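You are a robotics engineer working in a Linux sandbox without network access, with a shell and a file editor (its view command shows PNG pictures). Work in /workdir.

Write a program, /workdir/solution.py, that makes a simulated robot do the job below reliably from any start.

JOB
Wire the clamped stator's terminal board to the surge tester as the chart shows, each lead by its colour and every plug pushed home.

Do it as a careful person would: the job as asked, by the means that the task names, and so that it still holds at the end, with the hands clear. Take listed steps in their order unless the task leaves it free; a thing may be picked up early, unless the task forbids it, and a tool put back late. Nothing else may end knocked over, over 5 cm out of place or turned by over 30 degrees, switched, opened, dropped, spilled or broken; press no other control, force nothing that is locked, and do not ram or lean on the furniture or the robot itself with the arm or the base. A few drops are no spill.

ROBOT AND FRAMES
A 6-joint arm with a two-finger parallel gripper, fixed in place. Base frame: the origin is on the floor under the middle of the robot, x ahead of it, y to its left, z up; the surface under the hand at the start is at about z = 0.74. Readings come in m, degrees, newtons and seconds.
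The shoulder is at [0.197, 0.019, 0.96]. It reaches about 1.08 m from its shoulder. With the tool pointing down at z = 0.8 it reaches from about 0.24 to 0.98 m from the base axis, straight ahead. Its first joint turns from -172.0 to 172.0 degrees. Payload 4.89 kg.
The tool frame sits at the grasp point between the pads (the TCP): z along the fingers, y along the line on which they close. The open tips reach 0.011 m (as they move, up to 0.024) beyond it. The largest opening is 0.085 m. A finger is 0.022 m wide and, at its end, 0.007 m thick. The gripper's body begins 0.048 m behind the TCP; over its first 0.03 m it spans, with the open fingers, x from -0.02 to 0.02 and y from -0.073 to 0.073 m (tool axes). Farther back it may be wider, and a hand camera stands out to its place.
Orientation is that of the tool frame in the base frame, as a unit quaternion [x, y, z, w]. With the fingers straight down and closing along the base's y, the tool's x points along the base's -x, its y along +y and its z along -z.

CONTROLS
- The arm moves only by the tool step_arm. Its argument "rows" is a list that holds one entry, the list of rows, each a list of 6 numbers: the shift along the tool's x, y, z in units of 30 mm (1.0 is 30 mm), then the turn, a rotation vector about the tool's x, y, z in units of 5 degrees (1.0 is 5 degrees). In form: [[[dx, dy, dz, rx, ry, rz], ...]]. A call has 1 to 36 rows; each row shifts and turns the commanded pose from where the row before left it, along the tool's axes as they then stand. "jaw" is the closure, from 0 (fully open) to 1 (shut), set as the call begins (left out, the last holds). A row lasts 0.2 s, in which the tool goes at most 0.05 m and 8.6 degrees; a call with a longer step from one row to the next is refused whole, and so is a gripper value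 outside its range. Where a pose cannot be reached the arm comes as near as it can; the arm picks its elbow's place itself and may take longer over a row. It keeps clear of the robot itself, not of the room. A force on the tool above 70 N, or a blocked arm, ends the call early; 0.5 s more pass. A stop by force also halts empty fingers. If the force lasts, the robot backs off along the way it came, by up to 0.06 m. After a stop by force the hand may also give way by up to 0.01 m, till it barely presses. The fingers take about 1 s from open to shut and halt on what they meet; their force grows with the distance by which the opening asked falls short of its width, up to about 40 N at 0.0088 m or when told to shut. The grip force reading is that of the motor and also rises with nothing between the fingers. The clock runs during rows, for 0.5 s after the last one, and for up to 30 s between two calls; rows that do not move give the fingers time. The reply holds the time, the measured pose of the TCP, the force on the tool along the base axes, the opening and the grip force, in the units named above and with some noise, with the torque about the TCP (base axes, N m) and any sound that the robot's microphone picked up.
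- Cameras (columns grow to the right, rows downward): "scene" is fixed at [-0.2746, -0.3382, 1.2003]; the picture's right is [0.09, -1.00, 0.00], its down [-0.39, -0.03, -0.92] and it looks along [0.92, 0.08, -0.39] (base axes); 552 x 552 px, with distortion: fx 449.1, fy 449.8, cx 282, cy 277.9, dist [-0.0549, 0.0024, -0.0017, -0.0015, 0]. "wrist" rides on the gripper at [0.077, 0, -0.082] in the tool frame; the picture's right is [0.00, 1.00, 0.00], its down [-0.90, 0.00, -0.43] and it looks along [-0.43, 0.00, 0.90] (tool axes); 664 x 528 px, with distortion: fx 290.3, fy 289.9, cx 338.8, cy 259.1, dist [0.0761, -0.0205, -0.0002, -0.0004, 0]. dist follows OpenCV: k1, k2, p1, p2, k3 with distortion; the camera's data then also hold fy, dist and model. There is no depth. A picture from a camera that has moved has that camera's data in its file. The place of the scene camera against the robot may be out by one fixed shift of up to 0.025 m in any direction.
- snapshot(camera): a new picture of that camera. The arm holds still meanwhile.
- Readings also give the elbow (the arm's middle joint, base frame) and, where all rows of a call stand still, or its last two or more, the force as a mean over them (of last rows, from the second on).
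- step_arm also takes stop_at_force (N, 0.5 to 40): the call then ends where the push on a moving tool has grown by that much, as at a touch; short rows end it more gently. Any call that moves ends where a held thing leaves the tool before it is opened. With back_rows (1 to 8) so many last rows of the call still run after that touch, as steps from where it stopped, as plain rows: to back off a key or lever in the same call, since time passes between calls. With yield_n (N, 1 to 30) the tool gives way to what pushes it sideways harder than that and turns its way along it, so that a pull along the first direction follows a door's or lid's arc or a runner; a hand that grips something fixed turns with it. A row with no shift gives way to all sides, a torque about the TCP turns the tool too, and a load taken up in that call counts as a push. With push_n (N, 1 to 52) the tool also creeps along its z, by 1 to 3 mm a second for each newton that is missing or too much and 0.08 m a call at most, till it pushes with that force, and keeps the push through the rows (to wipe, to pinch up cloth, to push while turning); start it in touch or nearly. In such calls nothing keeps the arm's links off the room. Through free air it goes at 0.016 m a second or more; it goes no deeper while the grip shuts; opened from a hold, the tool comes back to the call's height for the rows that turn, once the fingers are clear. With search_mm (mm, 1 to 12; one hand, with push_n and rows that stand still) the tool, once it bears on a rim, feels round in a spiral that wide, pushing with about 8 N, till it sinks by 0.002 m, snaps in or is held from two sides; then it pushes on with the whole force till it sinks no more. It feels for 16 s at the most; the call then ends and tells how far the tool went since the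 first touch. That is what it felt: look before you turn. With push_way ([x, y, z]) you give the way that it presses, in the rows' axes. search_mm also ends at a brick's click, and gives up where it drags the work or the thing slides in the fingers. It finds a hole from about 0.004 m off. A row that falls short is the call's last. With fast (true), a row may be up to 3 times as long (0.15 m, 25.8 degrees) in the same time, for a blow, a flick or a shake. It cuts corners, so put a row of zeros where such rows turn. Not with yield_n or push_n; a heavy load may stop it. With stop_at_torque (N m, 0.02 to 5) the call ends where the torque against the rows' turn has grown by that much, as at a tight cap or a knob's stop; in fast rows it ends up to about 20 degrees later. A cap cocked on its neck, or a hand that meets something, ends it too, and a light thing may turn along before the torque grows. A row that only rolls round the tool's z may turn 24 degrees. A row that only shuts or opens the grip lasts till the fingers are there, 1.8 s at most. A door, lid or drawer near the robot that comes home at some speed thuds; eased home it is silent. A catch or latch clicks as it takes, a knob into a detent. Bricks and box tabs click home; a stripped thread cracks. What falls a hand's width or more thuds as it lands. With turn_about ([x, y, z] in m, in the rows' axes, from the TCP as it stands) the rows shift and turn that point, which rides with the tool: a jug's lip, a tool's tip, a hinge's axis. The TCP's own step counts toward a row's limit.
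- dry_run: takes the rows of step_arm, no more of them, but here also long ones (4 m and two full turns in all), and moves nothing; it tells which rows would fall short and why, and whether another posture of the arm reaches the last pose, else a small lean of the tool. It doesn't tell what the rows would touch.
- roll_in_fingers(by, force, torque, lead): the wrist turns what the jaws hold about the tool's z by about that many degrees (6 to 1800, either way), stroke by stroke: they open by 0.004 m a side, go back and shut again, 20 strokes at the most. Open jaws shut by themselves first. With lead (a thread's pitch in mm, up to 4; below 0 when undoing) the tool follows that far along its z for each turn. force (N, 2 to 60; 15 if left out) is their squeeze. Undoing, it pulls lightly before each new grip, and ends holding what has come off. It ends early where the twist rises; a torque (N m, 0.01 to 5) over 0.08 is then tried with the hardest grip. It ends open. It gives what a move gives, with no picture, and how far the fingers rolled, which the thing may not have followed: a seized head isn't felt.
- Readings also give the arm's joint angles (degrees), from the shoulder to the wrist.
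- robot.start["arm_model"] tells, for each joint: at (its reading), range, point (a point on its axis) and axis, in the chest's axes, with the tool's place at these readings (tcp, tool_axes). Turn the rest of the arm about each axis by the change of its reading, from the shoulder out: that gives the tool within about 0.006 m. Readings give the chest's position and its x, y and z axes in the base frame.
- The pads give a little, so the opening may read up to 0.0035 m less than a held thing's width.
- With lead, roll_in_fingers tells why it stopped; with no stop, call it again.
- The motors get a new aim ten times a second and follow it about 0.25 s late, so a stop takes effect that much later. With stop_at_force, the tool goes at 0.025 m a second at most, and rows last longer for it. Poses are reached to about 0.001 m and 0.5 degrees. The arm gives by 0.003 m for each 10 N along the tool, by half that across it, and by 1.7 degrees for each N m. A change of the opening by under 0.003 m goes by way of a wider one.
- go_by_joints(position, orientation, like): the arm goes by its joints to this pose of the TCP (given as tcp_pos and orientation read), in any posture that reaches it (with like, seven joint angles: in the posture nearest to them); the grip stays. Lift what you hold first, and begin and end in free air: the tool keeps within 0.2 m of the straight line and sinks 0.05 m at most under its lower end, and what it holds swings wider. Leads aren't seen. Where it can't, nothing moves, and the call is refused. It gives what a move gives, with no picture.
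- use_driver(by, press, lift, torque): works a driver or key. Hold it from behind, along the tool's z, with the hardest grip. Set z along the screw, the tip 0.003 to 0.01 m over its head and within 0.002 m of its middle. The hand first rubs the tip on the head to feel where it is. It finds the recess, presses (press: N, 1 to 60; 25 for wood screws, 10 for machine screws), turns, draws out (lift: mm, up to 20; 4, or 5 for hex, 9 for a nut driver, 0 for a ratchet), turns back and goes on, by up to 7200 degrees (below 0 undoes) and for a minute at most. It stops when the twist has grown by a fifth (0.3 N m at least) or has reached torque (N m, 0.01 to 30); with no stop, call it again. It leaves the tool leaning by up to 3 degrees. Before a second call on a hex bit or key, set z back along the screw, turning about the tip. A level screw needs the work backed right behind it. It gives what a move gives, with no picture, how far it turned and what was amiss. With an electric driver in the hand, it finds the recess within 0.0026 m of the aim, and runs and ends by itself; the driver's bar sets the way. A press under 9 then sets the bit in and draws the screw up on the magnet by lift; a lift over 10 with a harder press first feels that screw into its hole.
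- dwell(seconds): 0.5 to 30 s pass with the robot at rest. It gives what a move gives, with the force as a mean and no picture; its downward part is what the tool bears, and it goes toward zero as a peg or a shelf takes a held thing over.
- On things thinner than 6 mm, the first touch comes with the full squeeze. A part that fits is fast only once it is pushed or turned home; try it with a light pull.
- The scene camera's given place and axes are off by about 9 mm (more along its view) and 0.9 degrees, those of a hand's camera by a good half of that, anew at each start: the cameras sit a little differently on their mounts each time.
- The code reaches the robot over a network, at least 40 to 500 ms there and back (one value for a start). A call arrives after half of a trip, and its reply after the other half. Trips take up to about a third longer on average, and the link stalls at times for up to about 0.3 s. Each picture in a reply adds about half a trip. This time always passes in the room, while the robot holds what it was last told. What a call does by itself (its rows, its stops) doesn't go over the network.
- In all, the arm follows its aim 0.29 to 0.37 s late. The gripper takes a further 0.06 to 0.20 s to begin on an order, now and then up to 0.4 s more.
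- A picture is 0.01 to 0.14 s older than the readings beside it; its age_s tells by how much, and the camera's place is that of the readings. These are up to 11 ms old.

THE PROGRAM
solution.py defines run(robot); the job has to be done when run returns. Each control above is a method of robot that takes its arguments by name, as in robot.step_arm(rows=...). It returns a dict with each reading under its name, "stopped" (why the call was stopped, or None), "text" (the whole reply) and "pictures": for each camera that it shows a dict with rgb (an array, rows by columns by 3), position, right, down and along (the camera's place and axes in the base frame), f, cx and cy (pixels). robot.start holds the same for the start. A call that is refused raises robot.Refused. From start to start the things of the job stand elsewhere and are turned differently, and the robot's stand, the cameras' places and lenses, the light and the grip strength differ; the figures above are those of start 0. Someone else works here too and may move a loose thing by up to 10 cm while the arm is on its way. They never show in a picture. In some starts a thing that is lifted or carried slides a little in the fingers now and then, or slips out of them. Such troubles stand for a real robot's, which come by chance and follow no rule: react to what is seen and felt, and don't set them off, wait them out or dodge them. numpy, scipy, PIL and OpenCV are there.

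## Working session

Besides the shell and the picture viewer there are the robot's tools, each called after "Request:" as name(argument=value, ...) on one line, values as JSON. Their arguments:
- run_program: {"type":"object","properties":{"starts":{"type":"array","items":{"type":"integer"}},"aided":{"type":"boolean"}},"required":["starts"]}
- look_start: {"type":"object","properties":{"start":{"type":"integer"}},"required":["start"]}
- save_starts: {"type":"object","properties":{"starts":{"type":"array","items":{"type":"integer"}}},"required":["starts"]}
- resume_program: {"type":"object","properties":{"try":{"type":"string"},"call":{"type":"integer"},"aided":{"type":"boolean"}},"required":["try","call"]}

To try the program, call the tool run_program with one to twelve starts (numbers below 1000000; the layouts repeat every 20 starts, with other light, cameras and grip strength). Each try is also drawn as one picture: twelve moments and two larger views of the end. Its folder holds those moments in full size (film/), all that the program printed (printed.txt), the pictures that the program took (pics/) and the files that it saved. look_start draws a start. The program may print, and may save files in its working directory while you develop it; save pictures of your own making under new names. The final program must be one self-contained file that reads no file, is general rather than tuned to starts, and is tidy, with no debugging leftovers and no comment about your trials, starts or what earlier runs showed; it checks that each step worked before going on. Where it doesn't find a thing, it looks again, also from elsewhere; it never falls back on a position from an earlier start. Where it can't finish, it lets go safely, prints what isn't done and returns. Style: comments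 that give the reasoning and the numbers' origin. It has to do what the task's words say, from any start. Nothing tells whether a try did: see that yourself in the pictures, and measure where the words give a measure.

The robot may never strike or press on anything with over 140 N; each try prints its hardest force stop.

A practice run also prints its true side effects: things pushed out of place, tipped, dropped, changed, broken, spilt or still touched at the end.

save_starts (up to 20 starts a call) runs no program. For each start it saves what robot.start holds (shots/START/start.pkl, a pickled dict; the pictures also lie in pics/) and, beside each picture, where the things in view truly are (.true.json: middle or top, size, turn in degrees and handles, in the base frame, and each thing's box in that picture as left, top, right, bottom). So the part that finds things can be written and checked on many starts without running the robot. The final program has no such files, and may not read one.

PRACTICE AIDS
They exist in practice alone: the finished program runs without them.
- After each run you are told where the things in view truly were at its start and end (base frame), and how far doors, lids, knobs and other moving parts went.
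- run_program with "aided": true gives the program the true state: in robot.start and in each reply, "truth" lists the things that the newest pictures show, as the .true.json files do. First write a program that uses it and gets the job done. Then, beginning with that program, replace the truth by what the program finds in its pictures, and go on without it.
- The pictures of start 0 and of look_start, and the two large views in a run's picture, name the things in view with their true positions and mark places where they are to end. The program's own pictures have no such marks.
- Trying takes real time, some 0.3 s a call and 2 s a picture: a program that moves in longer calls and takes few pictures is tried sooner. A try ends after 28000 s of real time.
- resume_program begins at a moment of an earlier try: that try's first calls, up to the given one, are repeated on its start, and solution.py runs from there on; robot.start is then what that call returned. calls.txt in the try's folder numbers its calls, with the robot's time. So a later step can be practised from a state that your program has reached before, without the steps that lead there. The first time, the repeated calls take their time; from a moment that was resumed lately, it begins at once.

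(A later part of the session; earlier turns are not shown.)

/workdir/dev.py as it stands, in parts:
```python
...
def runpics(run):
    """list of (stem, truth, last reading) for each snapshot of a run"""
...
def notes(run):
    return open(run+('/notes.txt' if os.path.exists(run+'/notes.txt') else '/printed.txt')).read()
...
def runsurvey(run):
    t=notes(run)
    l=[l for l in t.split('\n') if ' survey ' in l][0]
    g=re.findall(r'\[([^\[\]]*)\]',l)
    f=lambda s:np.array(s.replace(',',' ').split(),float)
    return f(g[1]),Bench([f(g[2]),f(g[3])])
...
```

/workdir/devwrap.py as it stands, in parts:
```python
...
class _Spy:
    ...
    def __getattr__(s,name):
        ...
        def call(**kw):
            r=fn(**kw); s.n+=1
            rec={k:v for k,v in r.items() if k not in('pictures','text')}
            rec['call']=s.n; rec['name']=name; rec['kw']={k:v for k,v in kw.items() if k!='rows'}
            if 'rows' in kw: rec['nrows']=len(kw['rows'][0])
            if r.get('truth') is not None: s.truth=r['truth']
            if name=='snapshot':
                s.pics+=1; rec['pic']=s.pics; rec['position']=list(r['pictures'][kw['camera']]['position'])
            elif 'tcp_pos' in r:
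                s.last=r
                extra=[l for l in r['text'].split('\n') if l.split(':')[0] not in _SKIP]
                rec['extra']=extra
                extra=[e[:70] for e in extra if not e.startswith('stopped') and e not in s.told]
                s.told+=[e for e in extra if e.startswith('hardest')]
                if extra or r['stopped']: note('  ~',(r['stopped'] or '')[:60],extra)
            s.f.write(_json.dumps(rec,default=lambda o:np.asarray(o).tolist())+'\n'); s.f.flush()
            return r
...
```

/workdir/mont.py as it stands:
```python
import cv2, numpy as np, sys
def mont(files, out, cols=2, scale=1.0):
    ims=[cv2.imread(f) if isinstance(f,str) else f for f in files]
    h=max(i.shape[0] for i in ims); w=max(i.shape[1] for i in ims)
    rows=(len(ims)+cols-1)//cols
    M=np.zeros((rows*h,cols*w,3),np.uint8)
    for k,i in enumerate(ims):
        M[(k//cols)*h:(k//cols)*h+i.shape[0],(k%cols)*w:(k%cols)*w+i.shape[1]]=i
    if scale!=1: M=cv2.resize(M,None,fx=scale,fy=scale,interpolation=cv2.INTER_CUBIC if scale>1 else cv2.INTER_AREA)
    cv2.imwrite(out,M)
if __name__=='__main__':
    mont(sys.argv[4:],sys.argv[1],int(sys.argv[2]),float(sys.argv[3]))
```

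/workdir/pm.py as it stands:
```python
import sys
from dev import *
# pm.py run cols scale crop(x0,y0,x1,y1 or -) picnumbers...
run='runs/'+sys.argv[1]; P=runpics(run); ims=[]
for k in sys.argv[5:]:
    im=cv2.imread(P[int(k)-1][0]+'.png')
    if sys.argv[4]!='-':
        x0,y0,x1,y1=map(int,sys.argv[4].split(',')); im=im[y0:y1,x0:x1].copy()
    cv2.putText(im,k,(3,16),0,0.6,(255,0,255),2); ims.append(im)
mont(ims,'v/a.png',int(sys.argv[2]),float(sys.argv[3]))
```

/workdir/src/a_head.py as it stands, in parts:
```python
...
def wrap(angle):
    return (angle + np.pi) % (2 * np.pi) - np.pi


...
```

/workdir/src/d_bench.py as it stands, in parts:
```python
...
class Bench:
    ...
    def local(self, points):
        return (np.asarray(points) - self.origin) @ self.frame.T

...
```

View /workdir/runs/012_start0/film.png

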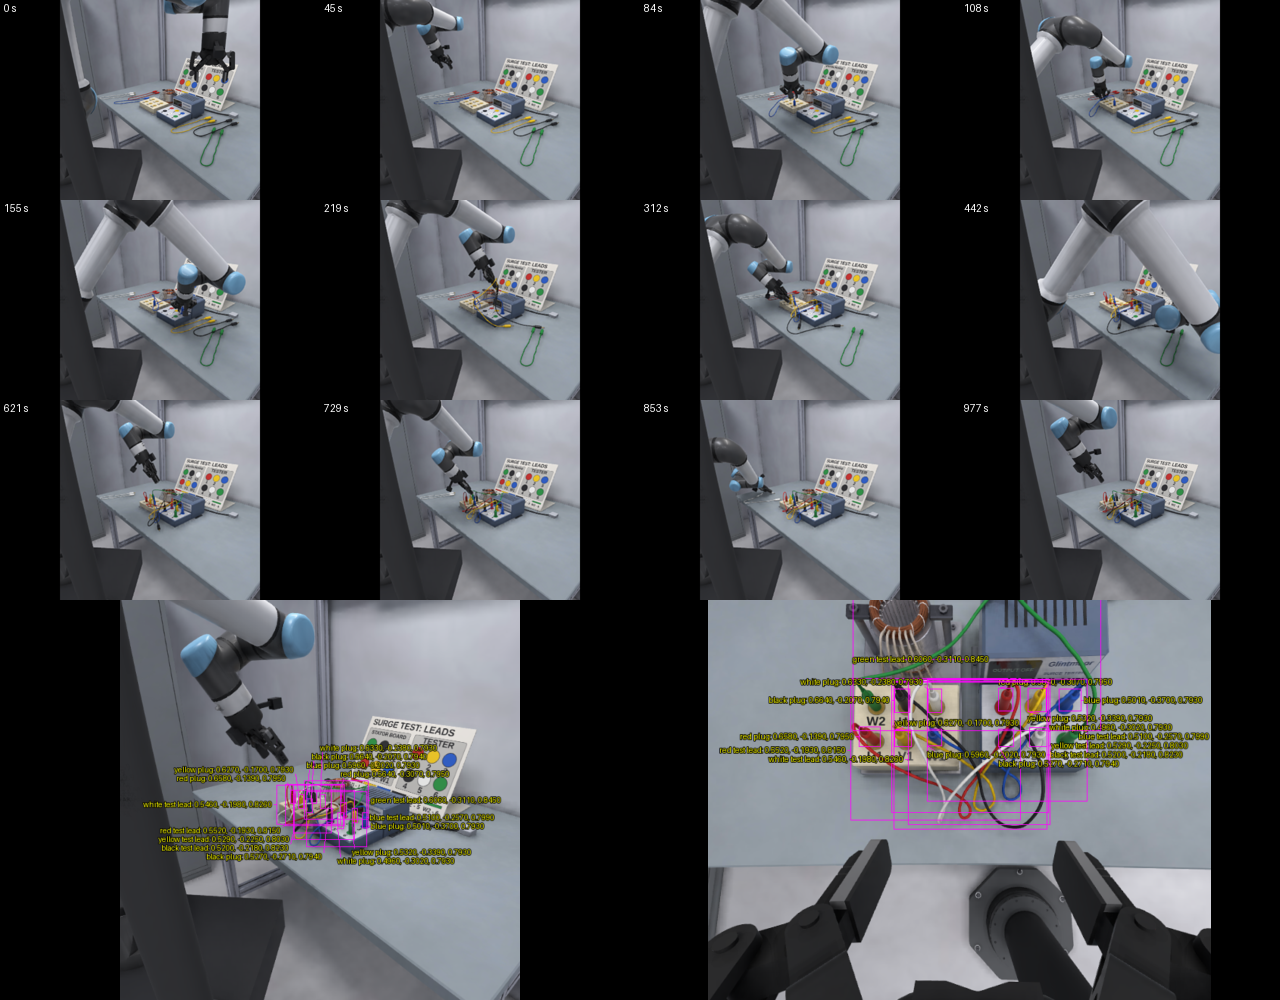

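```bash
cd /workdir && sed -i "s/if not e.startswith('stopped') and e not in s.told/if not e.startswith('stop') and e not in s.told/" devwrap.py && cat > nt.sh <<'E'
#!/bin/bash
# nt.sh RUN [from to]: notes without noise
grep -v -E "~  \['stops so far[^']*'\]$|~  \['heard: snap'\]" runs/$1/notes.txt | sed -E "s/'stops so far[^']*'//; s/stopped in row ([0-9]+): the force on the tool changed by as much a/force row \1/; s/  +/ /g; s/([0-9]\.[0-9]{3})[0-9]/\1/g" | awk -v a=${2:-0} -v b=${3:-99999} '{n=substr($1,2)+0; if(n>=a&&n<=b)print}' | cut -c1-170
E
chmod +x nt.sh; ./nt.sh 012_start0 240 400; python3 - <<'E'
import json
prev=None
for l in open('runs/012_start0/log.jsonl'):
    r=json.loads(l)
    if r.get('truth'):
        s=[(t['centre'],round(t.get('tilt',0))) for t in r['truth'] if t['name']=='red plug']
        if s!=prev and s and r['call']>150: print(r['call'],s)
        prev=s
    if 262<=r['call']<=268: print(r['call'],r['name'],r.get('tcp_pos'),r.get('wrist_force'),r.get('joint angles'),r.get('nrows'),r.get('width'))
E
```

```text
[245 p57 t631.1] == black 1 1 0 0
[245 p57 t631.1] move [-0.128 -0.121 0.007] [-0.12 -0.18 0.007] 69.628 -1 0 0.261
[247 p58 t639.1] near 0.939 [ 0.852 -0.310 0.159] 0.000
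[250 p58 t646.1] grip 0.015 [ 0.652 -0.334 -0.739] [ 0.07 -0.07 0.05]
[256 p59 t659.5] == black 1 1 0 0
[256 p59 t659.5] move [-0.128 -0.041 0.007] [-0.12 0.06 0.007] 0.861 -1 0 0.261
[258 p60 t665.4] near 0.727 [-0.015 -0.136 0.070] 0.023
[261 p60 t672.5] grip 0.014 [-0.384 -1.310 -1.078] [ 0.15 -0.09 0.1 ]
[266 p60 t682.9] ~ stopped in row 6: the force on the tool passed its limit at []
[266 p60 t682.9] trouble the arm was stopped on its way: stopped in row 6: the force on the tool passed its limit at 97 N (the readings are from after the stop); the comm
[270 p61 t689.0] == black 1 1 1 1
[270 p61 t689.0] plan 1.372 -1 35.0 -10.0 [-0.105 0.069 0.007]
[272 p62 t694.8] near 0.969 [-0.108 0.092 0.293] 0.013
[275 p62 t701.5] grip 0.014 [0.195 0.618 0.872] [ 0.17 -0.16 0.11]
[279 p64 t709.6] held [0.005 0. 0.037] [0.576 0. 0.817] -0.573 [-0.397 0.3 -0.576 ]
[282 p64 t719.8] in [-0.183 0.590 7.278] [-3. -0.69 3.31]
[283 p64 t722.6] ~ ['heard: snap', ]
[283 p64 t722.6] home [-0.483 0.590 0.078] [-2.03 -0.46 14.11] snap
[291 p66 t743.3] == white 2 2 2 0
[291 p66 t743.3] plan 1.465 1 35.0 70.0 [0.036 0.421 0.007]
[296 p67 t761.6] near 1.0 [-0.070 0.209 0.184] 0.004
[299 p67 t768.6] grip 0.014 [ 0.652 -0.443 -0.429] [-0.14 0.05 0.18]
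[303 p69 t777.5] held [0.006 0. 0.036] [ 0.574 -0. 0.818] -1.145 [-0.557 -0.5 -0.830]
[306 p69 t787.1] ~ force row 6 []
[306 p69 t787.1] in [ 0.970 0.185 14.630] [-0.8 0.3 0.3]
[307 p69 t806.0] ~ ['the tool went since the first touch: [-0.003, -0.002, -0.005]', ]
[307 p69 t806.0] felt [-3.729 -2.814 0.330] [-0.22 0.75 6.84]
[308 p69 t808.5] home [-3.929 -3.114 -0.369] [13.7 1.75 21.43] 
[309 p69 t811.1] rake 0 [ 15.32 -4.12 -18.1 ]
[311 p70 t813.1] ~ force row 3 []
[315 p71 t817.8] ~ force row 4 []
[315 p71 t817.8] in [ 0.170 -0.414 14.530] [0.5 0.3 0.1]
[316 p71 t835.2] ~ ['the tool went since the first touch: [-0.000, -0.005, -0.003]', ]
[316 p71 t835.2] felt [-1.129 -5.614 10.830] [-0.42 -0.01 7.55]
[321 p73 t841.1] held [ 0.006 -0.000 0.036] [ 0.574 -0. 0.818] -26.929 [-2.177 0. -1.103]
[324 p73 t852.5] ~ force row 8 []
[324 p73 t852.5] trouble the plug has slid in the fingers
[328 p74 t858.6] == white 2 2 2 1
[328 p74 t858.6] plan 1.065 1 35.0 70.0 [0.000 0.267 0.007]
[330 p75 t863.1] near 0.969 [0.206 0.487 0.242] 0.004
[333 p75 t870.2] grip 0.014 [ 0.180 -0.604 -0.984] [0.39 0.28 0.17]
[337 p77 t878.9] held [ 0.006 -0. 0.036] [0.572 0. 0.819] 0.0 [-0.63 -0.4 -0.901]
[340 p77 t889.5] in [-0.275 -0.758 6.013] [-2.27 -0.3 2.59]
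[341 p77 t892.4] ~ ['heard: snap', ]
[341 p77 t892.4] home [-0.275 -0.458 -1.186] [-3.3 -1.26 11.33] snap
[342 p77 t894.3] home [-0.275 -0.658 -1.286] [-4.75 1.46 16.97] snap
[348 p78 t911.2] == white 10 1 1 0
[348 p78 t911.2] plan 1.577 -1 30.0 10.0 [-0.008 0.331 0.007]
[352 p79 t929.1] near 1.0 [-0.090 0.126 0.403] 0.009
[355 p79 t936.2] grip 0.014 [-1.103 -0.605 -0.575] [ 0.14 0.42 -0.16]
[359 p81 t945.9] held [ 0.005 -0. 0.037] [0.499 0. 0.866] -4.010 [-0.493 0. 0.128]
[362 p81 t956.3] in [-0.470 0.763 6.511] [-2.55 1.62 2.96]
[363 p81 t959.2] ~ ['heard: snap', ]
[363 p81 t959.2] home [-0.270 0.663 -0.688] [-3.08 -0.07 14.13] snap
154 [([0.876, -0.067, 0.747], 90), ([0.658, -0.139, 0.793], 0)]
155 [([0.565, -0.309, 0.933], 1), ([0.658, -0.139, 0.793], 0)]
157 [([0.551, -0.295, 0.92], 1), ([0.658, -0.139, 0.793], 0)]
159 [([0.564, -0.31, 0.918], 0), ([0.658, -0.139, 0.793], 0)]
160 [([0.565, -0.309, 0.817], 0), ([0.658, -0.139, 0.793], 0)]
161 [([0.564, -0.307, 0.799], 0), ([0.658, -0.139, 0.793], 0)]
162 [([0.564, -0.307, 0.793], 1), ([0.658, -0.139, 0.793], 0)]
163 [([0.564, -0.308, 0.793], 0), ([0.658, -0.139, 0.793], 0)]
237 [([0.564, -0.307, 0.793], 0), ([0.658, -0.139, 0.793], 0)]
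254 [([0.564, -0.308, 0.793], 0), ([0.658, -0.139, 0.793], 0)]
262 step_arm [0.5328, -0.126, 0.778] [0.0, -0.1, -0.5] [-33.9, 32.8, 0.0, 103.2, -30.3, -84.0, -22.8] 11 0.0149
263 step_arm [0.5337, -0.1261, 0.7673] [0.4, 0.0, 0.7] [-33.8, 34.0, 0.0, 103.2, -29.1, -84.0, -22.7] 5 0.0149
264 step_arm [0.5337, -0.1261, 0.7674] [0.2, -0.2, -1.1] [-33.8, 33.9, 0.0, 103.2, -29.1, -84.0, -22.7] 1 0.0245
265 step_arm [0.5336, -0.1258, 0.8173] [0.7, 0.3, 0.7] [-33.8, 29.1, 0.0, 101.7, -35.4, -84.0, -22.7] 4 0.0245
266 [([0.563, -0.307, 0.795], 1), ([0.659, -0.139, 0.795], 1)]
266 step_arm [0.5472, -0.1157, 0.9384] [-1.3, 0.9, 0.1] [-36.7, 25.7, 0.0, 88.8, -60.6, -75.1, -27.1] 12 0.0754
267 step_arm [0.5453, -0.1174, 0.9404] [-0.2, 0.2, 0.7] [-34.2, 23.2, 0.0, 90.6, -56.6, -80.1, -23.4] 1 0.0243
268 step_arm [0.5363, -0.1161, 0.9904] [-0.5, 0.2, 0.2] [-34.7, 19.7, 0.0, 87.9, -63.0, -80.0, -23.9] 4 0.0243
271 [([0.563, -0.307, 0.795], 1), ([0.659, -0.139, 0.795], 0)]
273 [([0.563, -0.307, 0.795], 1), ([0.658, -0.139, 0.795], 0)]
286 [([0.564, -0.307, 0.795], 1), ([0.658, -0.139, 0.795], 0)]
339 [([0.564, -0.307, 0.795], 0), ([0.658, -0.139, 0.795], 0)]
```

```bash
cd /workdir && python3 pm.py 012_start0 3 0.8 - 57 58 59 60 61 69 70 71 73; python3 - <<'E'
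import json
for l in open('runs/012_start0/log.jsonl'):
    r=json.loads(l)
    if r['call'] in (264,265,266,267): print(r['call'],r['stopped'],r['extra'],r['wrist_torque'],[(t['name'],t['centre']) for t in r.get('truth',[]) if 'black' in t['name'] or 'red' in t['name']])
E
```

```text
264 None [] [0.0, 0.02, -0.02] [('red test lead', [0.559, -0.205, 0.83]), ('red plug', [0.564, -0.308, 0.793]), ('red plug', [0.658, -0.139, 0.793]), ('black test lead', [0.435, -0.204, 0.785]), ('black plug', [0.541, -0.128, 0.748]), ('black plug', [0.527, -0.271, 0.794])]
265 None [] [0.03, 0.0, 0.02] [('red test lead', [0.559, -0.203, 0.852]), ('red plug', [0.564, -0.308, 0.793]), ('red plug', [0.658, -0.139, 0.793]), ('black test lead', [0.435, -0.204, 0.785]), ('black plug', [0.541, -0.128, 0.748]), ('black plug', [0.527, -0.271, 0.794])]
266 stopped in row 6: the force on the tool passed its limit at 97 N (the readings are from after the stop); the commanded pose is now the measured one ['stops so far: 1, the hardest at 97 N', 'stopped in row 6: the force on the tool passed its limit at 97 N (the readings are from after the stop); the commanded pose is now the measured one'] [-0.14, -0.12, -0.06] [('red test lead', [0.59, -0.213, 0.908]), ('red plug', [0.563, -0.307, 0.795]), ('red plug', [0.659, -0.139, 0.795]), ('black test lead', [0.435, -0.204, 0.785]), ('black plug', [0.541, -0.128, 0.748]), ('black plug', [0.527, -0.271, 0.794])]
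267 None ['stops so far: 1, the hardest at 97 N'] [-0.01, -0.04, 0.01] [('red test lead', [0.546, -0.195, 0.849]), ('red plug', [0.563, -0.307, 0.795]), ('red plug', [0.659, -0.139, 0.795]), ('black test lead', [0.435, -0.204, 0.785]), ('black plug', [0.541, -0.128, 0.748]), ('black plug', [0.527, -0.271, 0.794])]
```

View /workdir/v/a.png

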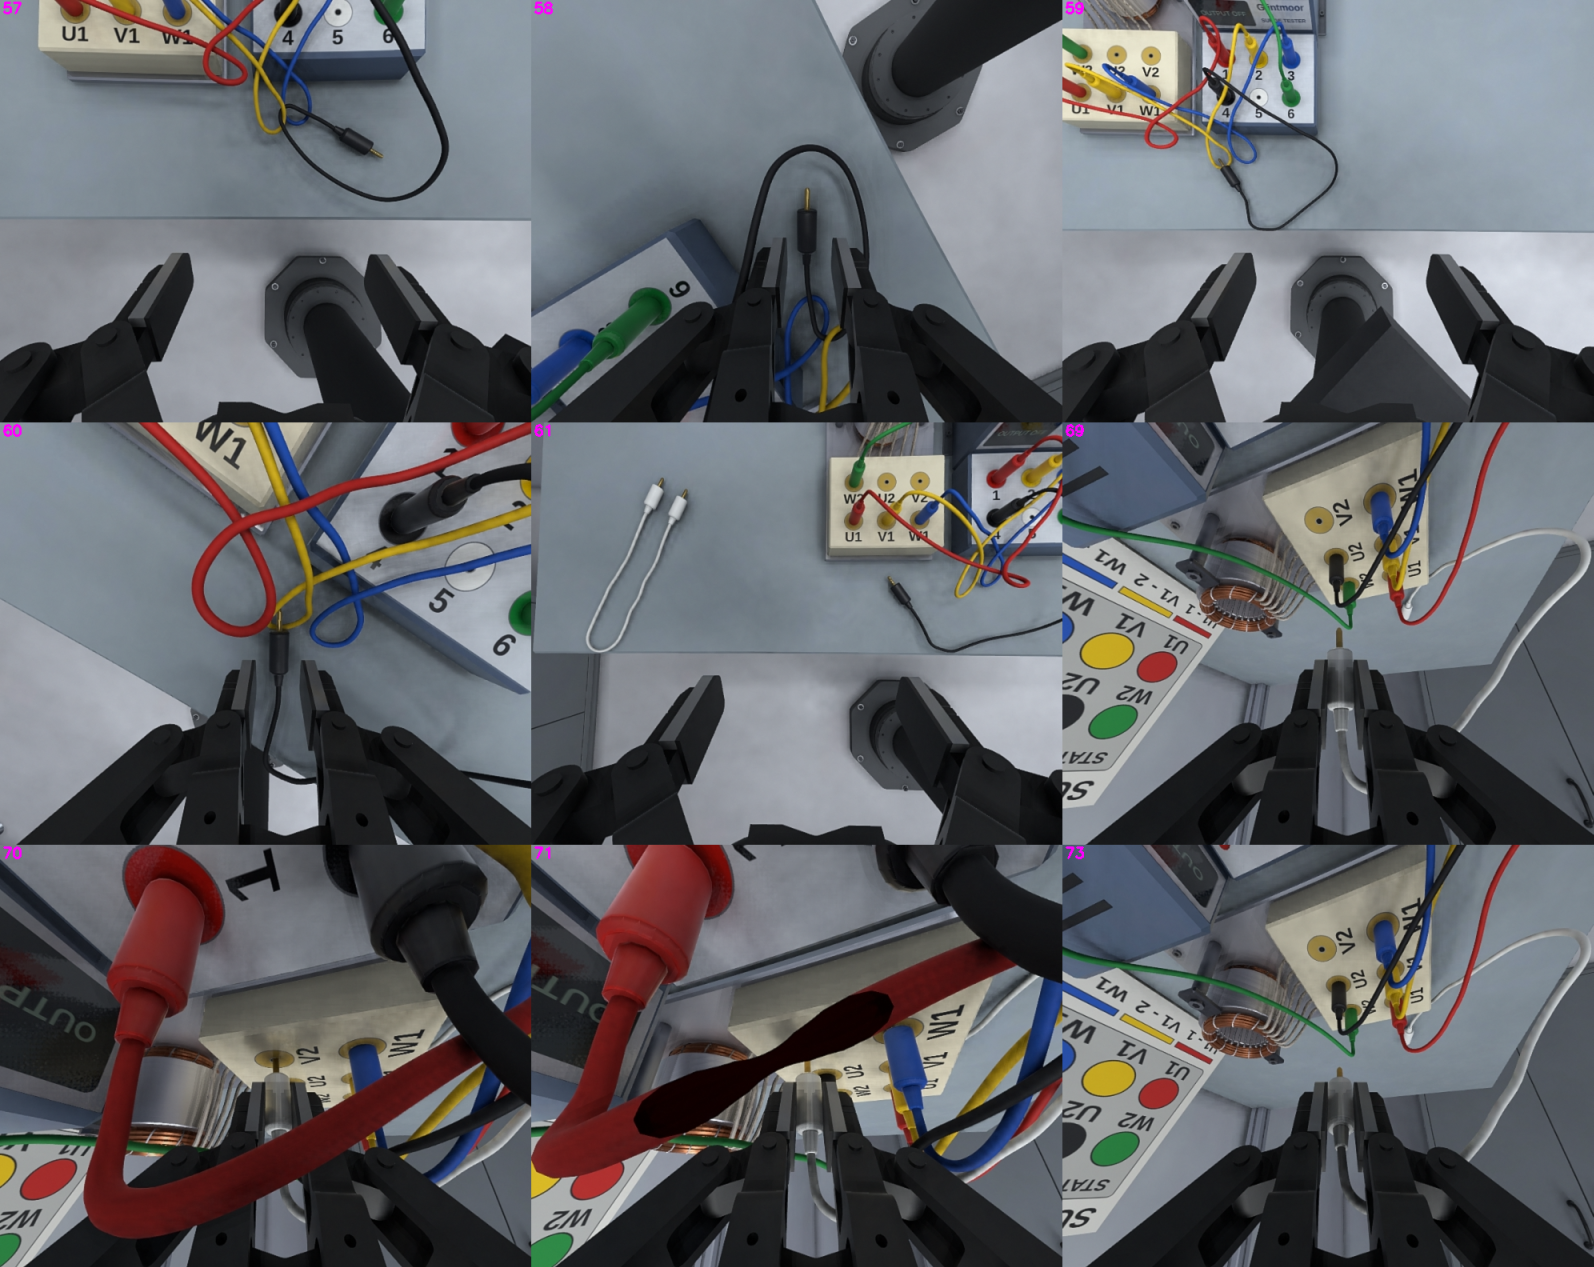

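```bash
cd /workdir && cat > tl.py <<'E'
import json,sys
from dev import *
# tl.py RUN colour from to : truth of a colour's plugs in the bench frame
run='runs/'+sys.argv[1]; M,b=runsurvey(run); prev=None
for l in open(run+'/log.jsonl'):
    r=json.loads(l)
    if int(sys.argv[3])<=r['call']<=int(sys.argv[4]) and 'tcp_pos' in r:
        s=' '.join('%s y%d t%d'%((b.local(t['centre'])*1000).round().astype(int),np.degrees(wrap(np.radians(t['yaw']-90)-b.yaw)),t['tilt']) for t in r.get('truth') or [] if t['name']==sys.argv[2]+' plug')
        print(r['call'],'tcp',(b.local(r['tcp_pos'])*1000).round().astype(int),'F',r['wrist_force'],'w',round(r['width']*1000,1),s if s!=prev else '',(r['stopped'] or '')[:16],r.get('heard',''))
        prev=s
E
python3 tl.py 012_start0 white 303 320; python3 -c "
from dev import *
M,b=runsurvey('runs/012_start0'); print((b.local(b.sockets)*1000).round())" | tr '\n' ' '
```

```text
304 tcp [ 22  34 199] F [0.5, 0.0, -0.4] w 14.8 [ 27  49 179] y71 t1 [-32 272   8] y75 t90  
305 tcp [21 34 97] F [-0.8, -0.3, 0.3] w 14.8 [26 49 77] y71 t1 [-36 273   8] y-103 t90  
306 tcp [21 35 89] F [-0.8, 0.3, 0.3] w 14.8 [26 51 68] y71 t1 [-35 273   8] y-103 t90 stopped in row 6 
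307 tcp [19 30 74] F [17.1, -0.5, 5.1] w 14.8 [24 46 55] y84 t6 [-36 273   8] y-102 t90  
308 tcp [19 29 74] F [13.5, 2.1, 21.1] w 14.8 [24 46 55] y84 t7 [-36 273   8] y-102 t90  
309 tcp [18 28 84] F [7.3, -2.5, -2.0] w 15.1 [23 45 65] y81 t9 [-36 273   8] y-102 t90  
311 tcp [17 30 87] F [-0.4, -1.6, 0.5] w 15.1 [23 46 67] y79 t7 [-36 273   8] y-102 t90 stopped in row 3 
312 tcp [17 31 90] F [-0.3, -0.5, -0.3] w 15.0 [24 47 70] y79 t7 [-35 273   8] y-102 t90  
313 tcp [20 35 90] F [-0.3, 0.3, -0.2] w 15.0 [26 52 71] y78 t8 [-35 273   8] y-102 t90  
315 tcp [20 34 89] F [0.5, 0.3, 0.1] w 15.0 [27 51 69] y78 t8 [-35 273   8] y-102 t90 stopped in row 4 
316 tcp [23 30 85] F [2.7, -0.7, 5.5] w 15.0 [29 48 66] y79 t26 [-34 273   8] y-102 t90  
317 tcp [ 22  29 113] F [-0.8, -0.3, -0.2] w 15.0 [29 48 94] y79 t26 [-34 273   8] y77 t90  
318 tcp [ 23  31 211] F [0.9, -0.2, -0.3] w 15.0 [ 29  50 192] y79 t26 [-32 272   8] y76 t90  
320 tcp [  4  30 195] F [1.0, 0.4, -0.3] w 15.0 [ 11  48 176] y79 t26 [-32 272   8] y76 t90  
[[  26.  137.   41.]  [  26.   93.   41.]  [  26.   49.   41.]  [ -26.  137.   41.]  [ -26.   93.   41.]  [ -26.   49.   41.]  [  26.  -49.   40.]  [  26.  -93.   40.]  [  26. -137.   40.]  [ -26.  -49.   40.]  [ -26.  -93.   40.]  [ -26. -137.   40.]] 
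```

```bash
cd /workdir && ./nt.sh 012_start1 | grep -v -E "\] (in|home|held) " | head -110
```

```text
[9 p4 t20.1] survey 48 0.117 [ 0.000 0.000 0.007 -0.008 0.005 -0.000] [array([ 0.751, -0.083, 0.780, -0.791]), array([ 0.618, -0.214, 0.780, -0.791])]
[17 p8 t40.0] == yellow 7 2 2 0
[17 p8 t40.0] plan 0.132 -1 30.0 -50.0 [ 0.120 -0.232 0.007]
[19 p9 t46.0] near 1.0 [0.325 0.965 0.303] 0.015
[22 p9 t53.0] grip 0.014 [ 0.418 0.468 -0.906] [-0.18 -0.34 0.26]
[36 p12 t89.4] == yellow 4 1 1 0
[36 p12 t89.4] plan 0.655 -1 30.0 -20.0 [ 0.087 -0.285 0.007]
[38 p13 t96.0] near 1.0 [-0.026 0.684 0.251] 0.009
[41 p13 t102.4] grip 0.014 [0.960 0.689 0.557] [ 0.14 0.24 -0.03]
[58 p17 t145.3] == blue 5 2 2 0
[58 p17 t145.3] plan 0.132 -1 30.0 50.0 [0.170 0.239 0.007]
[60 p18 t151.4] near 1.0 [1.020 0.597 0.381] 0.014
[63 p18 t158.0] grip 0.014 [-0.923 -1.301 0.960] [0.11 0.06 0.1 ]
[77 p21 t196.4] == blue 8 1 1 0
[77 p21 t196.4] plan 0.708 -1 45.0 50.0 [0.099 0.271 0.007]
[79 p22 t201.8] near 1.0 [0.340 0.662 0.383] 0.011
[82 p22 t208.9] grip 0.014 [ 0.103 -1.31 0.91 ] [-0.22 -0.09 -0.04]
[89 p24 t228.2] ~ stopped in row 10: the force on the tool changed by as much []
[98 p26 t252.0] == green 11 2 2 0
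[98 p26 t252.0] plan 0.132 -1 30.0 -50.0 [ 0.078 -0.304 0.007]
[100 p27 t258.4] near 1.0 [0.426 0.634 0.415] 0.018
[103 p27 t265.2] grip 0.015 [ 1.281 -1.022 -1.063 ] [-0.01 -0.05 0.66]
[104 p27 t267.4] ~ stopped in row 8: the held thing left the tool; the commande []
[104 p27 t267.4] trouble the plug slipped out of the fingers
[108 p28 t273.5] == green 11 2 2 1
[108 p28 t273.5] plan 0.132 -1 30.0 -50.0 [ 0.113 -0.342 0.007 ]
[110 p29 t279.6] near 1.0 [1.565 0.794 0.112] -0.025
[113 p29 t286.0] grip 0.014 [0.530 0.385 2.391] [0.34 0.13 0.03]
[127 p32 t323.1] == green 0 1 1 0
[127 p32 t323.1] plan 1.070 -1 35.0 50.0 [ 0.069 -0.311 0.007]
[129 p33 t328.2] near 1.0 [0.261 0.512 0.339] 0.017
[132 p33 t335.0] grip 0.014 [0.553 0.754 0.739] [ 0.23 0.1 -0.07]
[149 p37 t378.2] == red 3 2 2 0
[149 p37 t378.2] plan 0.812 -1 30.0 80.0 [0.073 0.298 0.007]
[151 p38 t383.7] near 1.0 [0.362 0.601 0.471] 0.015
[154 p38 t390.3] grip 0.014 [0.348 1.282 0.713] [0.29 0.09 0.06]
[168 p41 t428.2] == red 6 1 1 0
[168 p41 t428.2] plan 1.106 -1 30.0 -40.0 [0.047 0.348 0.007]
[170 p42 t434.2] near 1.0 [-0.202 0.737 0.416] 0.025
[173 p42 t440.9] grip 0.014 [-0.530 -0.742 -0.361] [-0.11 0.27 -0.04]
[189 p46 t480.8] == white 2 2 0 0
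[189 p46 t480.8] draw 8 45 [0.118 0.390 0.002 ] [-0.084 -0.085 0. ] [0.090 0.353 0.002 ] 1 0 0.785
[194 p47 t501.9] cable 0.692 -0.001
[198 p47 t509.4] pinch 0.002 [-2.612 0.481 0.846] [-0.02 0.04 0.3 ]
[204 p48 t521.6] == white 2 2 1 0
[204 p48 t521.6] plan 1.065 1 35.0 70.0 [0.128 0.269 0.007]
[206 p49 t526.5] near 1.0 [0.675 1.039 0.562] 0.002
[209 p49 t533.5] grip 0.014 [-0.458 1.230 -1.058] [-0.03 -0.19 0.78]
[223 p52 t570.4] == white 10 1 1 0
[223 p52 t570.4] plan 1.384 -1 35.0 -50.0 [0.019 0.345 0.007]
[227 p53 t590.1] near 1.0 [0.342 0.630 0.483 ] 0.017
[230 p53 t596.6] grip 0.015 [-0.352 -1.341 0.576] [-0.2 -0.09 0.19]
[246 p57 t637.3] == black 9 1 0 0
[246 p57 t637.3] draw 11 30 [-0.101 -0.085 0.002 ] [-0.074 0.029 0. ] [-0.104 -0.111 0.002 ] -1 0 0.261
[248 p58 t645.9] cable 0.988 0.001
[250 p58 t651.1] ~ force row 8 []
[252 p58 t653.5] pinch 0.003 [-0.579 0.457 1.166] [ 0.07 -0.51 1.42]
[254 p58 t658.8] ~ stopped in row 10: the force on the tool changed by as much []
[266 p63 t683.6] == black 9 1 1 0
[266 p63 t683.6] plan 0.184 -1 35.0 -50.0 [-0.092 -0.119 0.007]
[268 p64 t690.0] near 0.939 [-1.327 0.224 -0.067] 0.019
[270 p64 t694.4] ~ force row 3 []
[270 p64 t694.4] trouble the fingers did not get down beside the black plug
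[282 p69 t715.4] == black 9 1 1 1
[282 p69 t715.4] plan 0.184 -1 35.0 -50.0 [-0.093 -0.119 0.007]
[284 p70 t722.1] near 0.939 [-1.528 -0.015 -0.073] 0.020
[286 p70 t726.5] ~ force row 3 []
[286 p70 t726.5] trouble the fingers did not get down beside the black plug
[308 p80 t782.0] == black 9 1 1 2
[308 p80 t782.0] draw 20 44 [-0.171 -0.004 0.002 ] [0.013 0.048 0. ] [-0.135 -0.093 0.002 ] -1 3.141 0.261
[310 p81 t789.7] cable 0.939 0.002
[312 p81 t794.5] ~ force row 7 []
[314 p81 t796.9] pinch 0.002 [-0.897 -0.921 0.166] [0.02 0.09 0.18]
[320 p82 t808.1] == black 9 1 1 3
[320 p82 t808.1] plan 0.831 -1 45.0 -50.0 [-0.117 -0.144 0.007]
[322 p83 t814.6] near 0.939 [-0.297 0.380 0.298] 0.011
[325 p83 t821.2] grip 0.014 [-0.269 -0.157 -0.120] [0.18 0.11 0.24]
[332 p85 t839.0] ~ stopped in row 10: the force on the tool changed by as much []
[339 p86 t860.7] == black 1 1 0 0
[339 p86 t860.7] draw 12 42 [-0.088 -0.085 0.002 ] [-0.098 0.068 0. ] [-0.114 -0.082 0.002 ] -1 0.4 0.261
[341 p87 t868.1] cable -0.0 0.0
[341 p87 t868.1] trouble the black cable is not where it was seen
[345 p88 t874.9] == black 1 1 0 1
[345 p88 t874.9] draw 10 43 [-0.086 -0.098 0.002 ] [-0.100 0.065 0. ] [-0.12 -0.086 0.002 ] -1 0.4 0.261
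[347 p89 t882.0] cable -0.0 0.0
[347 p89 t882.0] trouble the black cable is not where it was seen
[351 p90 t889.0] == black 1 1 0 2
[351 p90 t889.0] draw 11 39 [-0.086 -0.091 0.002 ] [-0.096 0.070 0. ] [-0.115 -0.082 0.002 ] -1 0.4 0.261
[353 p91 t896.3] cable -0.0 0.0
[353 p91 t896.3] trouble the black cable is not where it was seen
[357 p92 t903.3] == black 1 1 0 3
[357 p92 t903.3] draw 10 43 [-0.082 -0.101 0.002 ] [-0.090 0.078 0. ] [-0.112 -0.083 0.002 ] -1 0.4 0.523
[359 p93 t910.3] cable 0.577 -0.011
[363 p93 t918.1] pinch 0.002 [ 0.633 -1.786 1.610] [0.07 0.37 0.8 ]
[375 p97 t945.5] == black 1 1 1 3
[375 p97 t945.5] plan 1.257 -1 30.0 -10.0 [-0.077 -0.117 0.006]
[377 p98 t951.2] near 0.909 [ 0.236 -0.323 0.824] -0.009
[380 p98 t958.5] grip 0.0 [-2.594 -1.250 1.451 ] [-2.57 0.06 6.96]
[380 p98 t958.5] trouble the fingers closed to 0.0 mm, not on the black plug alone
[388 p101 t976.5] == black 1 1 0 4
[388 p101 t976.5] draw 4 35 [-0.105 -0.122 0.002 ] [-0.044 0.022 0. ] [-0.109 -0.128 0.002 ] -1 0 0.261
[390 p102 t983.7] cable 0.974 -0.001
[392 p102 t988.5] ~ force row 7 []
[394 p102 t990.9] pinch 0.003 [2.052 0.367 0.266] [ 0.08 0.13 -0.24]
[400 p103 t1001.1] == black 1 1 1 4
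[400 p103 t1001.1] plan 1.257 -1 30.0 -10.0 [-0.087 -0.150 0.007 ]
[402 p104 t1006.6] near 1.0 [0.156 0.666 0.761] 0.009
[405 p104 t1013.1] grip 0.015 [ 0.349 -1.459 -0.222] [ 0.23 -0.1 -0.01]
```

```bash
cd /workdir && python3 pm.py 012_start1 4 0.6 - 7 12 28 32 57 58 63 64 81 86 87 98
```

```text
(no output)
```

View /workdir/v/a.png

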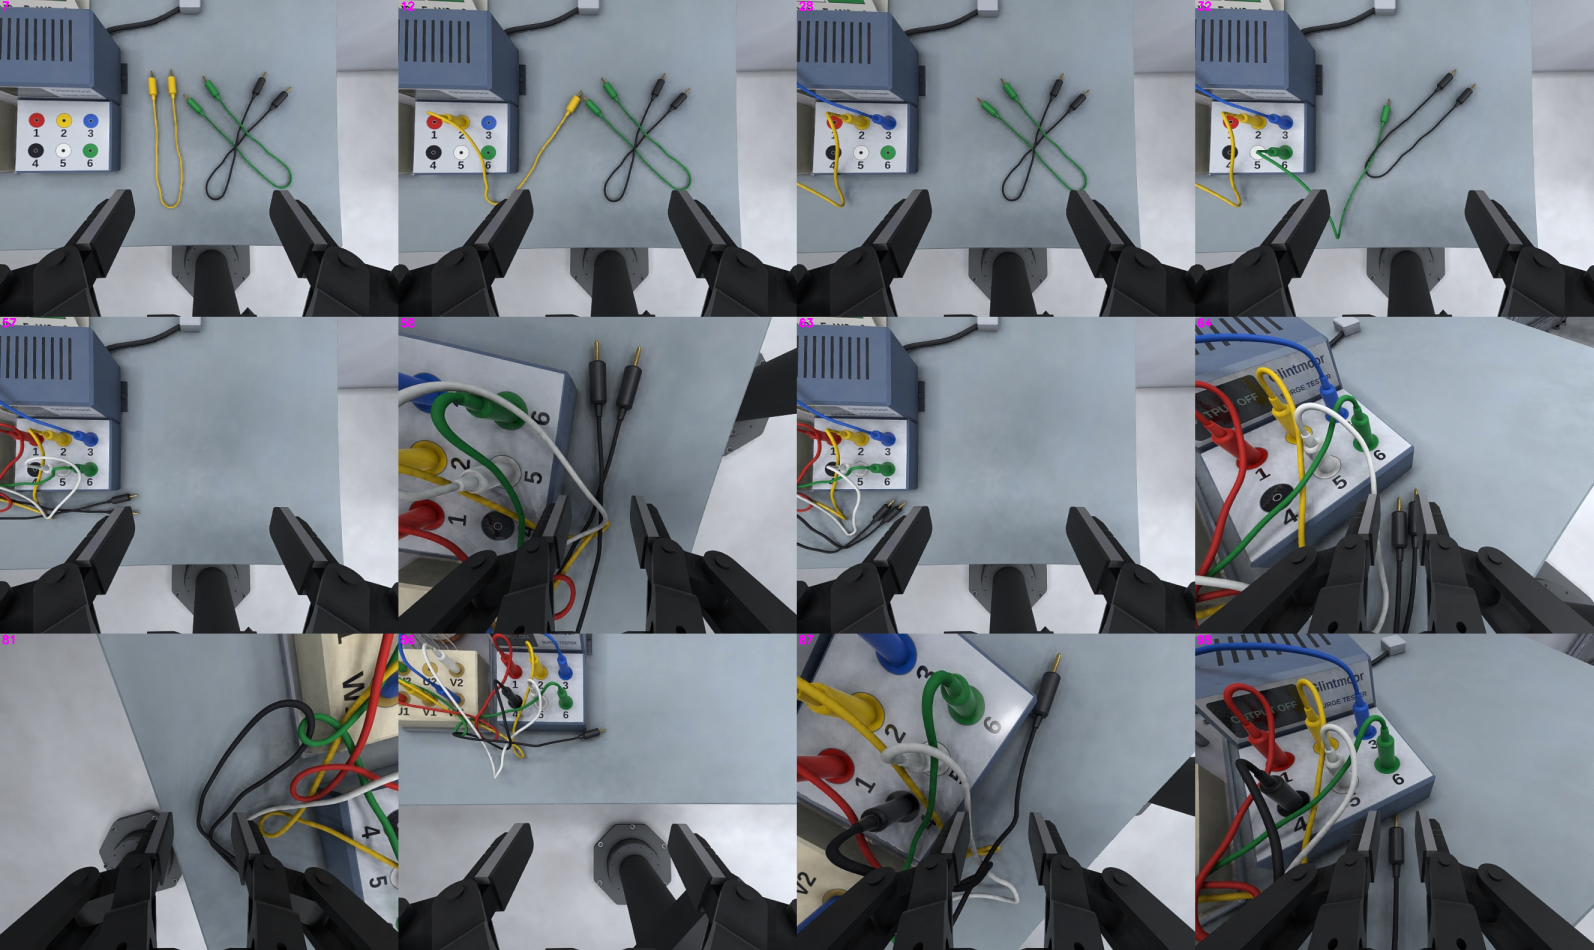

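```bash
cd /workdir && ./nt.sh 012_start2 0 75 | grep -v -E "\] (in|home|held|near|grip) " | head -14; ./nt.sh 012_start4 | grep -v -E "\] (in|home|held|near|grip) " | head -60
```

```text
[9 p4 t20.1] survey 47 0.048 [ 0.005 0.000 -0.006 -0.000 -0.003 0.005] [array([ 0.589, 0.322, 0.780, -0.001]), array([ 0.589, 0.136, 0.780, -0.000])]
[17 p8 t41.8] == yellow 7 2 2 0
[17 p8 t41.8] plan 0.132 -1 30.0 -50.0 [ 0.074 -0.245 0.007]
[29 p11 t72.7] ~ stopped in row 10: the force on the tool changed by as much []
[36 p12 t91.8] == yellow 4 1 0 0
[36 p12 t91.8] trouble the yellow plug lies where the hand cannot get at it
[40 p13 t103.0] == yellow 4 1 0 1
[40 p13 t103.0] trouble the yellow plug lies where the hand cannot get at it
[44 p14 t112.3] == yellow 4 1 0 2
[44 p14 t112.3] trouble the yellow plug lies where the hand cannot get at it
[48 p15 t121.9] == yellow 4 1 0 3
[48 p15 t121.9] trouble the yellow plug lies where the hand cannot get at it
[52 p16 t132.1] == yellow 4 1 0 4
[52 p16 t132.1] trouble the yellow plug lies where the hand cannot get at it
[9 p4 t19.3] survey 48 0.111 [ 0.001 -0.005 0.009 -0.013 -0.010 0.000] [array([ 0.716, -0.119, 0.780, -0.789]), array([ 0.584, -0.250, 0.780, -0.789 ])]
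[17 p8 t43.0] == blue 5 2 2 0
[17 p8 t43.0] plan 0.132 -1 30.0 50.0 [0.119 0.248 0.007]
[29 p11 t71.0] ~ force row 6 []
[30 p11 t77.3] ~ stopped in row 2: it sank and bears again, or is held from t ['the tool went since the first touch: [-0.001, 0.002, -0.011]']
[30 p11 t77.3] felt [-1.321 1.428 3.153] [-0.26 0.7 5.98]
[37 p12 t95.8] == blue 8 1 0 0
[37 p12 t95.8] move [0.032 0.216 0.007] [0. 0.3 0.007] -9.956 1 3.141 0.261
[50 p14 t133.5] == blue 8 1 1 0
[50 p14 t133.5] plan 0.584 -1 35.0 50.0 [0.005 0.314 0.007]
[64 p17 t175.8] ~ force row 6 []
[65 p17 t189.0] ~ stopped in row 2: it sank and bears again, or is held from t ['the tool went since the first touch: [-0.004, 0.001, -0.008]']
[65 p17 t189.0] felt [-3.455 1.387 5.171] [0.29 1.18 7.23]
[68 p17 t196.1] rake 0 [ 0.28 0.25 -0.56]
[72 p19 t208.1] ~ force row 5 []
[75 p19 t215.8] rake 1 [ 0.03 -0.11 -0.27]
[83 p21 t236.0] rake 2 [-0.11 0.08 -0.02]
[92 p23 t266.1] rake 3 [ 0.03 0.3 -0.23]
[100 p25 t282.6] rake 4 [ 0.25 0.17 -0.12]
[108 p27 t302.2] rake 5 [ 0.13 0.06 -0.05]
[118 p29 t339.8] rake 6 [-0.08 -0.25 -0.19]
[129 p33 t365.5] ~ force row 8 []
[129 p33 t365.5] trouble the plug has slid in the fingers
[133 p34 t371.6] == blue 8 1 1 1
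[133 p34 t371.6] plan 0.132 -1 30.0 50.0 [-0.005 0.287 0.007]
[145 p37 t399.8] ~ force row 7 []
[146 p37 t406.1] ~ stopped in row 2: it sank and bears again, or is held from t ['the tool went since the first touch: [-0.000, 0.001, -0.010]']
[146 p37 t406.1] felt [-1.224 0.921 3.278] [ 0.1 -0.04 6.04]
[155 p39 t428.5] == yellow 7 2 1 0
[155 p39 t428.5] plan 0.132 -1 30.0 -50.0 [ 0.088 -0.262 0.007]
[175 p43 t479.0] == yellow 4 1 0 0
[175 p43 t479.0] draw 17 31 [-0.075 -0.161 0.002 ] [-0.099 0.184 0. ] [-0.111 -0.086 0.002 ] -1 0.4 0.785
[177 p44 t486.4] cable 0.889 -0.003
[179 p44 t490.7] ~ force row 5 []
[181 p44 t493.0] pinch 0.0 [ 0.274 -0.116 6.581] [ 0.02 -0.03 0.56]
[181 p44 t493.0] trouble the fingers closed to 0.0 mm, not on the yellow cable alone
[185 p45 t499.1] == yellow 4 1 0 1
[185 p45 t499.1] draw 4 31 [ 0.033 -0.210 0.002 ] [-0.116 -0.028 0. ] [-0.034 -0.228 0.002 ] -1 0 0.523
[187 p46 t505.4] cable 0.917 -0.002
[189 p46 t510.1] ~ force row 7 []
[191 p46 t512.4] pinch 0.002 [-0.303 0.424 1.645] [ 0.11 -0.06 0.17]
[197 p47 t525.0] == yellow 4 1 1 1
[197 p47 t525.0] plan 0.882 -1 45.0 -40.0 [-0.069 -0.312 0.007]
[219 p52 t584.6] == green 11 2 2 0
[219 p52 t584.6] plan 0.132 -1 30.0 -50.0 [ 0.203 -0.324 0.007]
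[239 p56 t636.0] == green 0 1 1 0
[239 p56 t636.0] plan 1.069 -1 30.0 -20.0 [ 0.044 -0.290 0.007]
[251 p59 t665.4] ~ force row 6 []
[252 p59 t673.9] ~ stopped in row 2: it sank and bears again, or is held from t ['the tool went since the first touch: [-0.000, 0.004, -0.009]']
[252 p59 t673.9] felt [-0.209 3.733 4.649] [-0.42 0.17 6.69]
[262 p61 t698.7] == red 3 1 0 0
[262 p61 t698.7] move [-0.052 0.193 0.007] [-0.12 0.21 0.007] -1.847 1 3.141 0.785
[271 p62 t725.4] ~ force row 2 []
[275 p63 t733.9] == red 3 2 0 0
[275 p63 t733.9] draw 14 45 [-0.198 0.136 0.002 ] [ 0.075 -0.093 0. ] [-0.149 0.143 0.002 ] 1 3.141 0.261
[277 p64 t745.2] cable 0.965 0.001
[279 p64 t750.4] ~ force row 8 []
[281 p64 t752.7] pinch 0.003 [ 0.473 -1.542 -0.099 ] [ 0.2 -0.11 -0.04]
[287 p65 t766.8] == red 3 2 0 0
[287 p65 t766.8] draw 7 45 [-0.119 0.068 0.002 ] [-0.040 -0.069 0. ] [-0.133 0.062 0.002 ] 1 0 0.261
```

```bash
cd /workdir && ./nt.sh 012_start17 | grep -v -E "\] (in|home|held|near|grip) " | awk '!s[$4 $5 $6 $7 $8 $9 $10]++' | head -70; ./nt.sh 012_start12 | grep -E "move|draw|rake|felt|hooked"
```

```text
[9 p4 t20.2] survey 44 0.165 [ 0.003 -0.001 -0.012 -0.007 -0.003 0.008] [array([ 0.422, -0.439, 0.780, -1.577]), array([ 0.236, -0.438, 0.780, -1.577])]
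[17 p8 t39.5] == green 11 2 0 0
[17 p8 t39.5] move [ 0.155 -0.273 0.007] [ 0.15 -0.3 0.007] -1.529 -1 0 0.261
[24 p9 t57.4] ~ force row 5 []
[28 p10 t63.5] move [ 0.149 -0.301 0.007] [ 0.09 -0.36 0.007] -50.648 -1 0 0.261
[39 p12 t87.9] == green 11 2 1 0
[39 p12 t87.9] plan 0.132 -1 30.0 -50.0 [ 0.099 -0.376 0.007]
[51 p15 t116.7] ~ force row 6 []
[52 p15 t120.2] ~ stopped in row 2: it sank and bears again, or is held from t ['the tool went since the first touch: [0.000, -0.000, -0.009]']
[52 p15 t120.2] felt [ 0.296 -0.403 4.299] [ 0.2 -1.5 3.92]
[59 p16 t139.5] == green 0 1 0 0
[59 p16 t139.5] move [ 0.130 -0.256 0.007] [ 0.15 -0.21 0.007] 54.119 -1 0 0.261
[70 p18 t164.0] draw 4 40 [ 0.105 -0.224 0.002 ] [ 0.078 -0.139 0. ] [ 0.160 -0.319 0.002 ] -1 0.4 0.261
[72 p19 t171.9] cable 0.950 0.0
[74 p19 t177.0] ~ force row 8 []
[76 p19 t179.7] pinch 0.002 [-0.414 -0.581 0.574 ] [0.11 0.03 0.11]
[81 p19 t192.8] ~ ['out of reach, approached as far as the arm can: row 3 (row 3: the arm ']
[81 p19 t192.8] trouble the arm was stopped on its way: out of reach
[114 p21 t247.1] == yellow 7 2 0 0
[114 p21 t247.1] draw 17 45 [-0.084 -0.201 0.002 ] [-0.093 0.188 0. ] [-0.115 -0.125 0.002 ] -1 0 0.261
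[116 p22 t255.6] cable 0.962 0.0
[118 p22 t260.5] ~ force row 7 []
[120 p22 t262.9] pinch 0.001 [ 0.480 -0.579 0.674 ] [ 0.18 0.1 -0.26]
[126 p23 t279.7] == yellow 7 2 1 0
[126 p23 t279.7] plan 3.202 1 30.0 -40.0 [-0.137 -0.204 0.007]
[147 p27 t339.9] == yellow 4 1 0 0
[147 p27 t339.9] move [-0.073 -0.199 0.007] [-0.12 -0.18 0.007] 44.313 -1 0 0.261
[160 p29 t377.6] == yellow 4 1 1 0
[160 p29 t377.6] plan 3.255 1 45.0 -10.0 [-0.118 -0.202 0.007]
[183 p34 t444.8] == blue 5 2 2 0
[183 p34 t444.8] plan 0.532 -1 30.0 50.0 [0.026 0.271 0.007]
[204 p38 t509.3] == blue 8 1 0 0
[204 p38 t509.3] move [-0.003 0.214 0.007] [-0.03 0.27 0.007] -1.202 -1 0 0.261
[215 p40 t532.8] == blue 8 1 1 0
[215 p40 t532.8] plan 1.104 -1 35.0 10.0 [-0.021 0.284 0.007]
[237 p45 t591.0] == red 3 2 2 0
[237 p45 t591.0] plan 0.813 -1 30.0 80.0 [0.129 0.351 0.007]
[256 p49 t639.5] == red 6 1 1 0
[256 p49 t639.5] plan 1.071 -1 35.0 -50.0 [0.030 0.296 0.007]
[277 p54 t693.0] == black 9 2 0 0
[277 p54 t693.0] move [ 0.151 -0.396 0.007] [ 0.12 -0.36 0.007] -27.611 1 3.141 0.785
[290 p56 t730.0] move [ 0.124 -0.361 0.007] [ 0.15 -0.39 0.007] -30.473 1 3.141 0.785
[304 p58 t765.5] == black 9 2 0 1
[304 p58 t765.5] draw 4 45 [ 0.109 -0.364 0.002 ] [-0.024 0.043 0. ] [ 0.114 -0.361 0.002 ] 1 3.141 0.785
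[306 p59 t779.9] cable 0.938 0.001
[310 p59 t787.4] pinch 0.002 [0.304 0.226 0.554] [-0.29 0.02 0.04]
[316 p60 t800.9] draw 4 45 [ 0.090 -0.327 0.002 ] [-0.023 0.044 0. ] [ 0.099 -0.321 0.002 ] 1 3.141 0.785
[318 p61 t811.0] cable 0.953 0.0
[322 p61 t818.8] pinch 0.002 [-0.935 0.146 0.554] [ 0.02 -0.08 0.13]
[328 p62 t833.9] draw 8 45 [ 0.050 -0.291 0.002 ] [-0.041 0.027 0. ] [ 0.075 -0.295 0.002 ] 1 3.141 0.261
[330 p63 t843.0] cable 0.947 0.001
[334 p63 t850.5] pinch 0.002 [0.102 0.562 0.674 ] [-0.4 -0.08 0.12]
[340 p64 t863.4] draw 4 45 [ 0.037 -0.285 0.002 ] [-0.018 0.046 0. ] [ 0.052 -0.274 0.002 ] 1 3.141 0.261
[342 p65 t872.0] cable 0.999 0.0
[346 p65 t879.2] pinch 0.003 [ 0.444 -0.086 0.574] [0.02 0.07 0.01]
[352 p66 t892.5] draw 18 45 [-0.044 -0.290 0.002 ] [ 0.055 -0.106 0. ] [-0.000 -0.270 0.002 ] 1 3.141 0.523
[354 p67 t899.8] cable 0.953 -0.001
[358 p67 t907.1] pinch 0.002 [-0.530 -0.062 0.618] [ 0.06 -0.17 0.24]
[364 p68 t920.2] draw 4 45 [ 0.02 -0.309 0.002 ] [ 0.101 -0.064 0. ] [ 0.081 -0.344 0.002 ] 1 3.141 0.261
[366 p69 t926.6] cable 0.948 0.001
[370 p69 t934.3] pinch 0.002 [-0.171 0.698 0.374 ] [ 0.17 -0.07 0.07]
[376 p70 t947.5] draw 4 45 [ 0.085 -0.360 0.002 ] [ 0.074 -0.093 0. ] [ 0.130 -0.414 0.002 ] 1 3.141 0.523
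[378 p71 t955.0] cable 0.964 0.001
[382 p71 t962.4] pinch 0.002 [-0.471 0.098 0.718] [-0.04 0.17 0.12]
[388 p72 t976.7] draw 4 33 [ 0.138 -0.450 0.002 ] [ 0.055 -0.106 0. ] [ 0.171 -0.512 0.002 ] 1 3.141 0.523
[390 p73 t984.8] cable 0.961 0.001
[394 p73 t992.1] pinch 0.002 [0.325 0.092 0.618] [-0.15 0.12 -0.22]
[400 p74 t1006.8] == black 9 1 1 1
[400 p74 t1006.8] plan 4.101 1 30.0 -90.0 [ 0.194 -0.486 0.007]
[409 p77 t1032.3] == black 1 1 0 0
[145 p38 t414.0] draw 9 45 [-0.100 0.019 0.002 ] [-0.067 0.099 0. ] [-0.125 0.051 0.002 ] -1 0 0.261
[177 p44 t505.3] move [-0.115 0.006 0.007] [-0.12 0.09 0.007] -59.823 -1 0 0.261
[241 p58 t691.7] felt [-0.030 -1.148 4.628] [ 0.31 -0.25 5.63]
[243 p58 t697.8] rake 0 [ 0.18 -0.05 -0.37]
[248 p60 t717.7] felt [ 1.769 -0.348 4.728] [-0.49 -0.07 6.52]
[291 p69 t842.3] felt [-0.039 0.463 6.499] [ 0.09 -0.31 5.88]
```

```bash
cd /workdir && cat > t16.py <<'E'
from dev import *
ims=[]
for run,k in (('012_start0',7),('012_start1',7),('012_start2',7),('012_start4',6),('012_start12',7),('012_start17',7)):
    im=cv2.imread(runpics('runs/'+run)[k-1][0]+'.png')[60:400,170:530].copy(); cv2.putText(im,run[4:],(3,16),0,0.6,(255,0,255),1); ims.append(im)
mont(ims,'v/a.png',3,1.5)
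E
python3 t16.py
```

```text
(no output)
```

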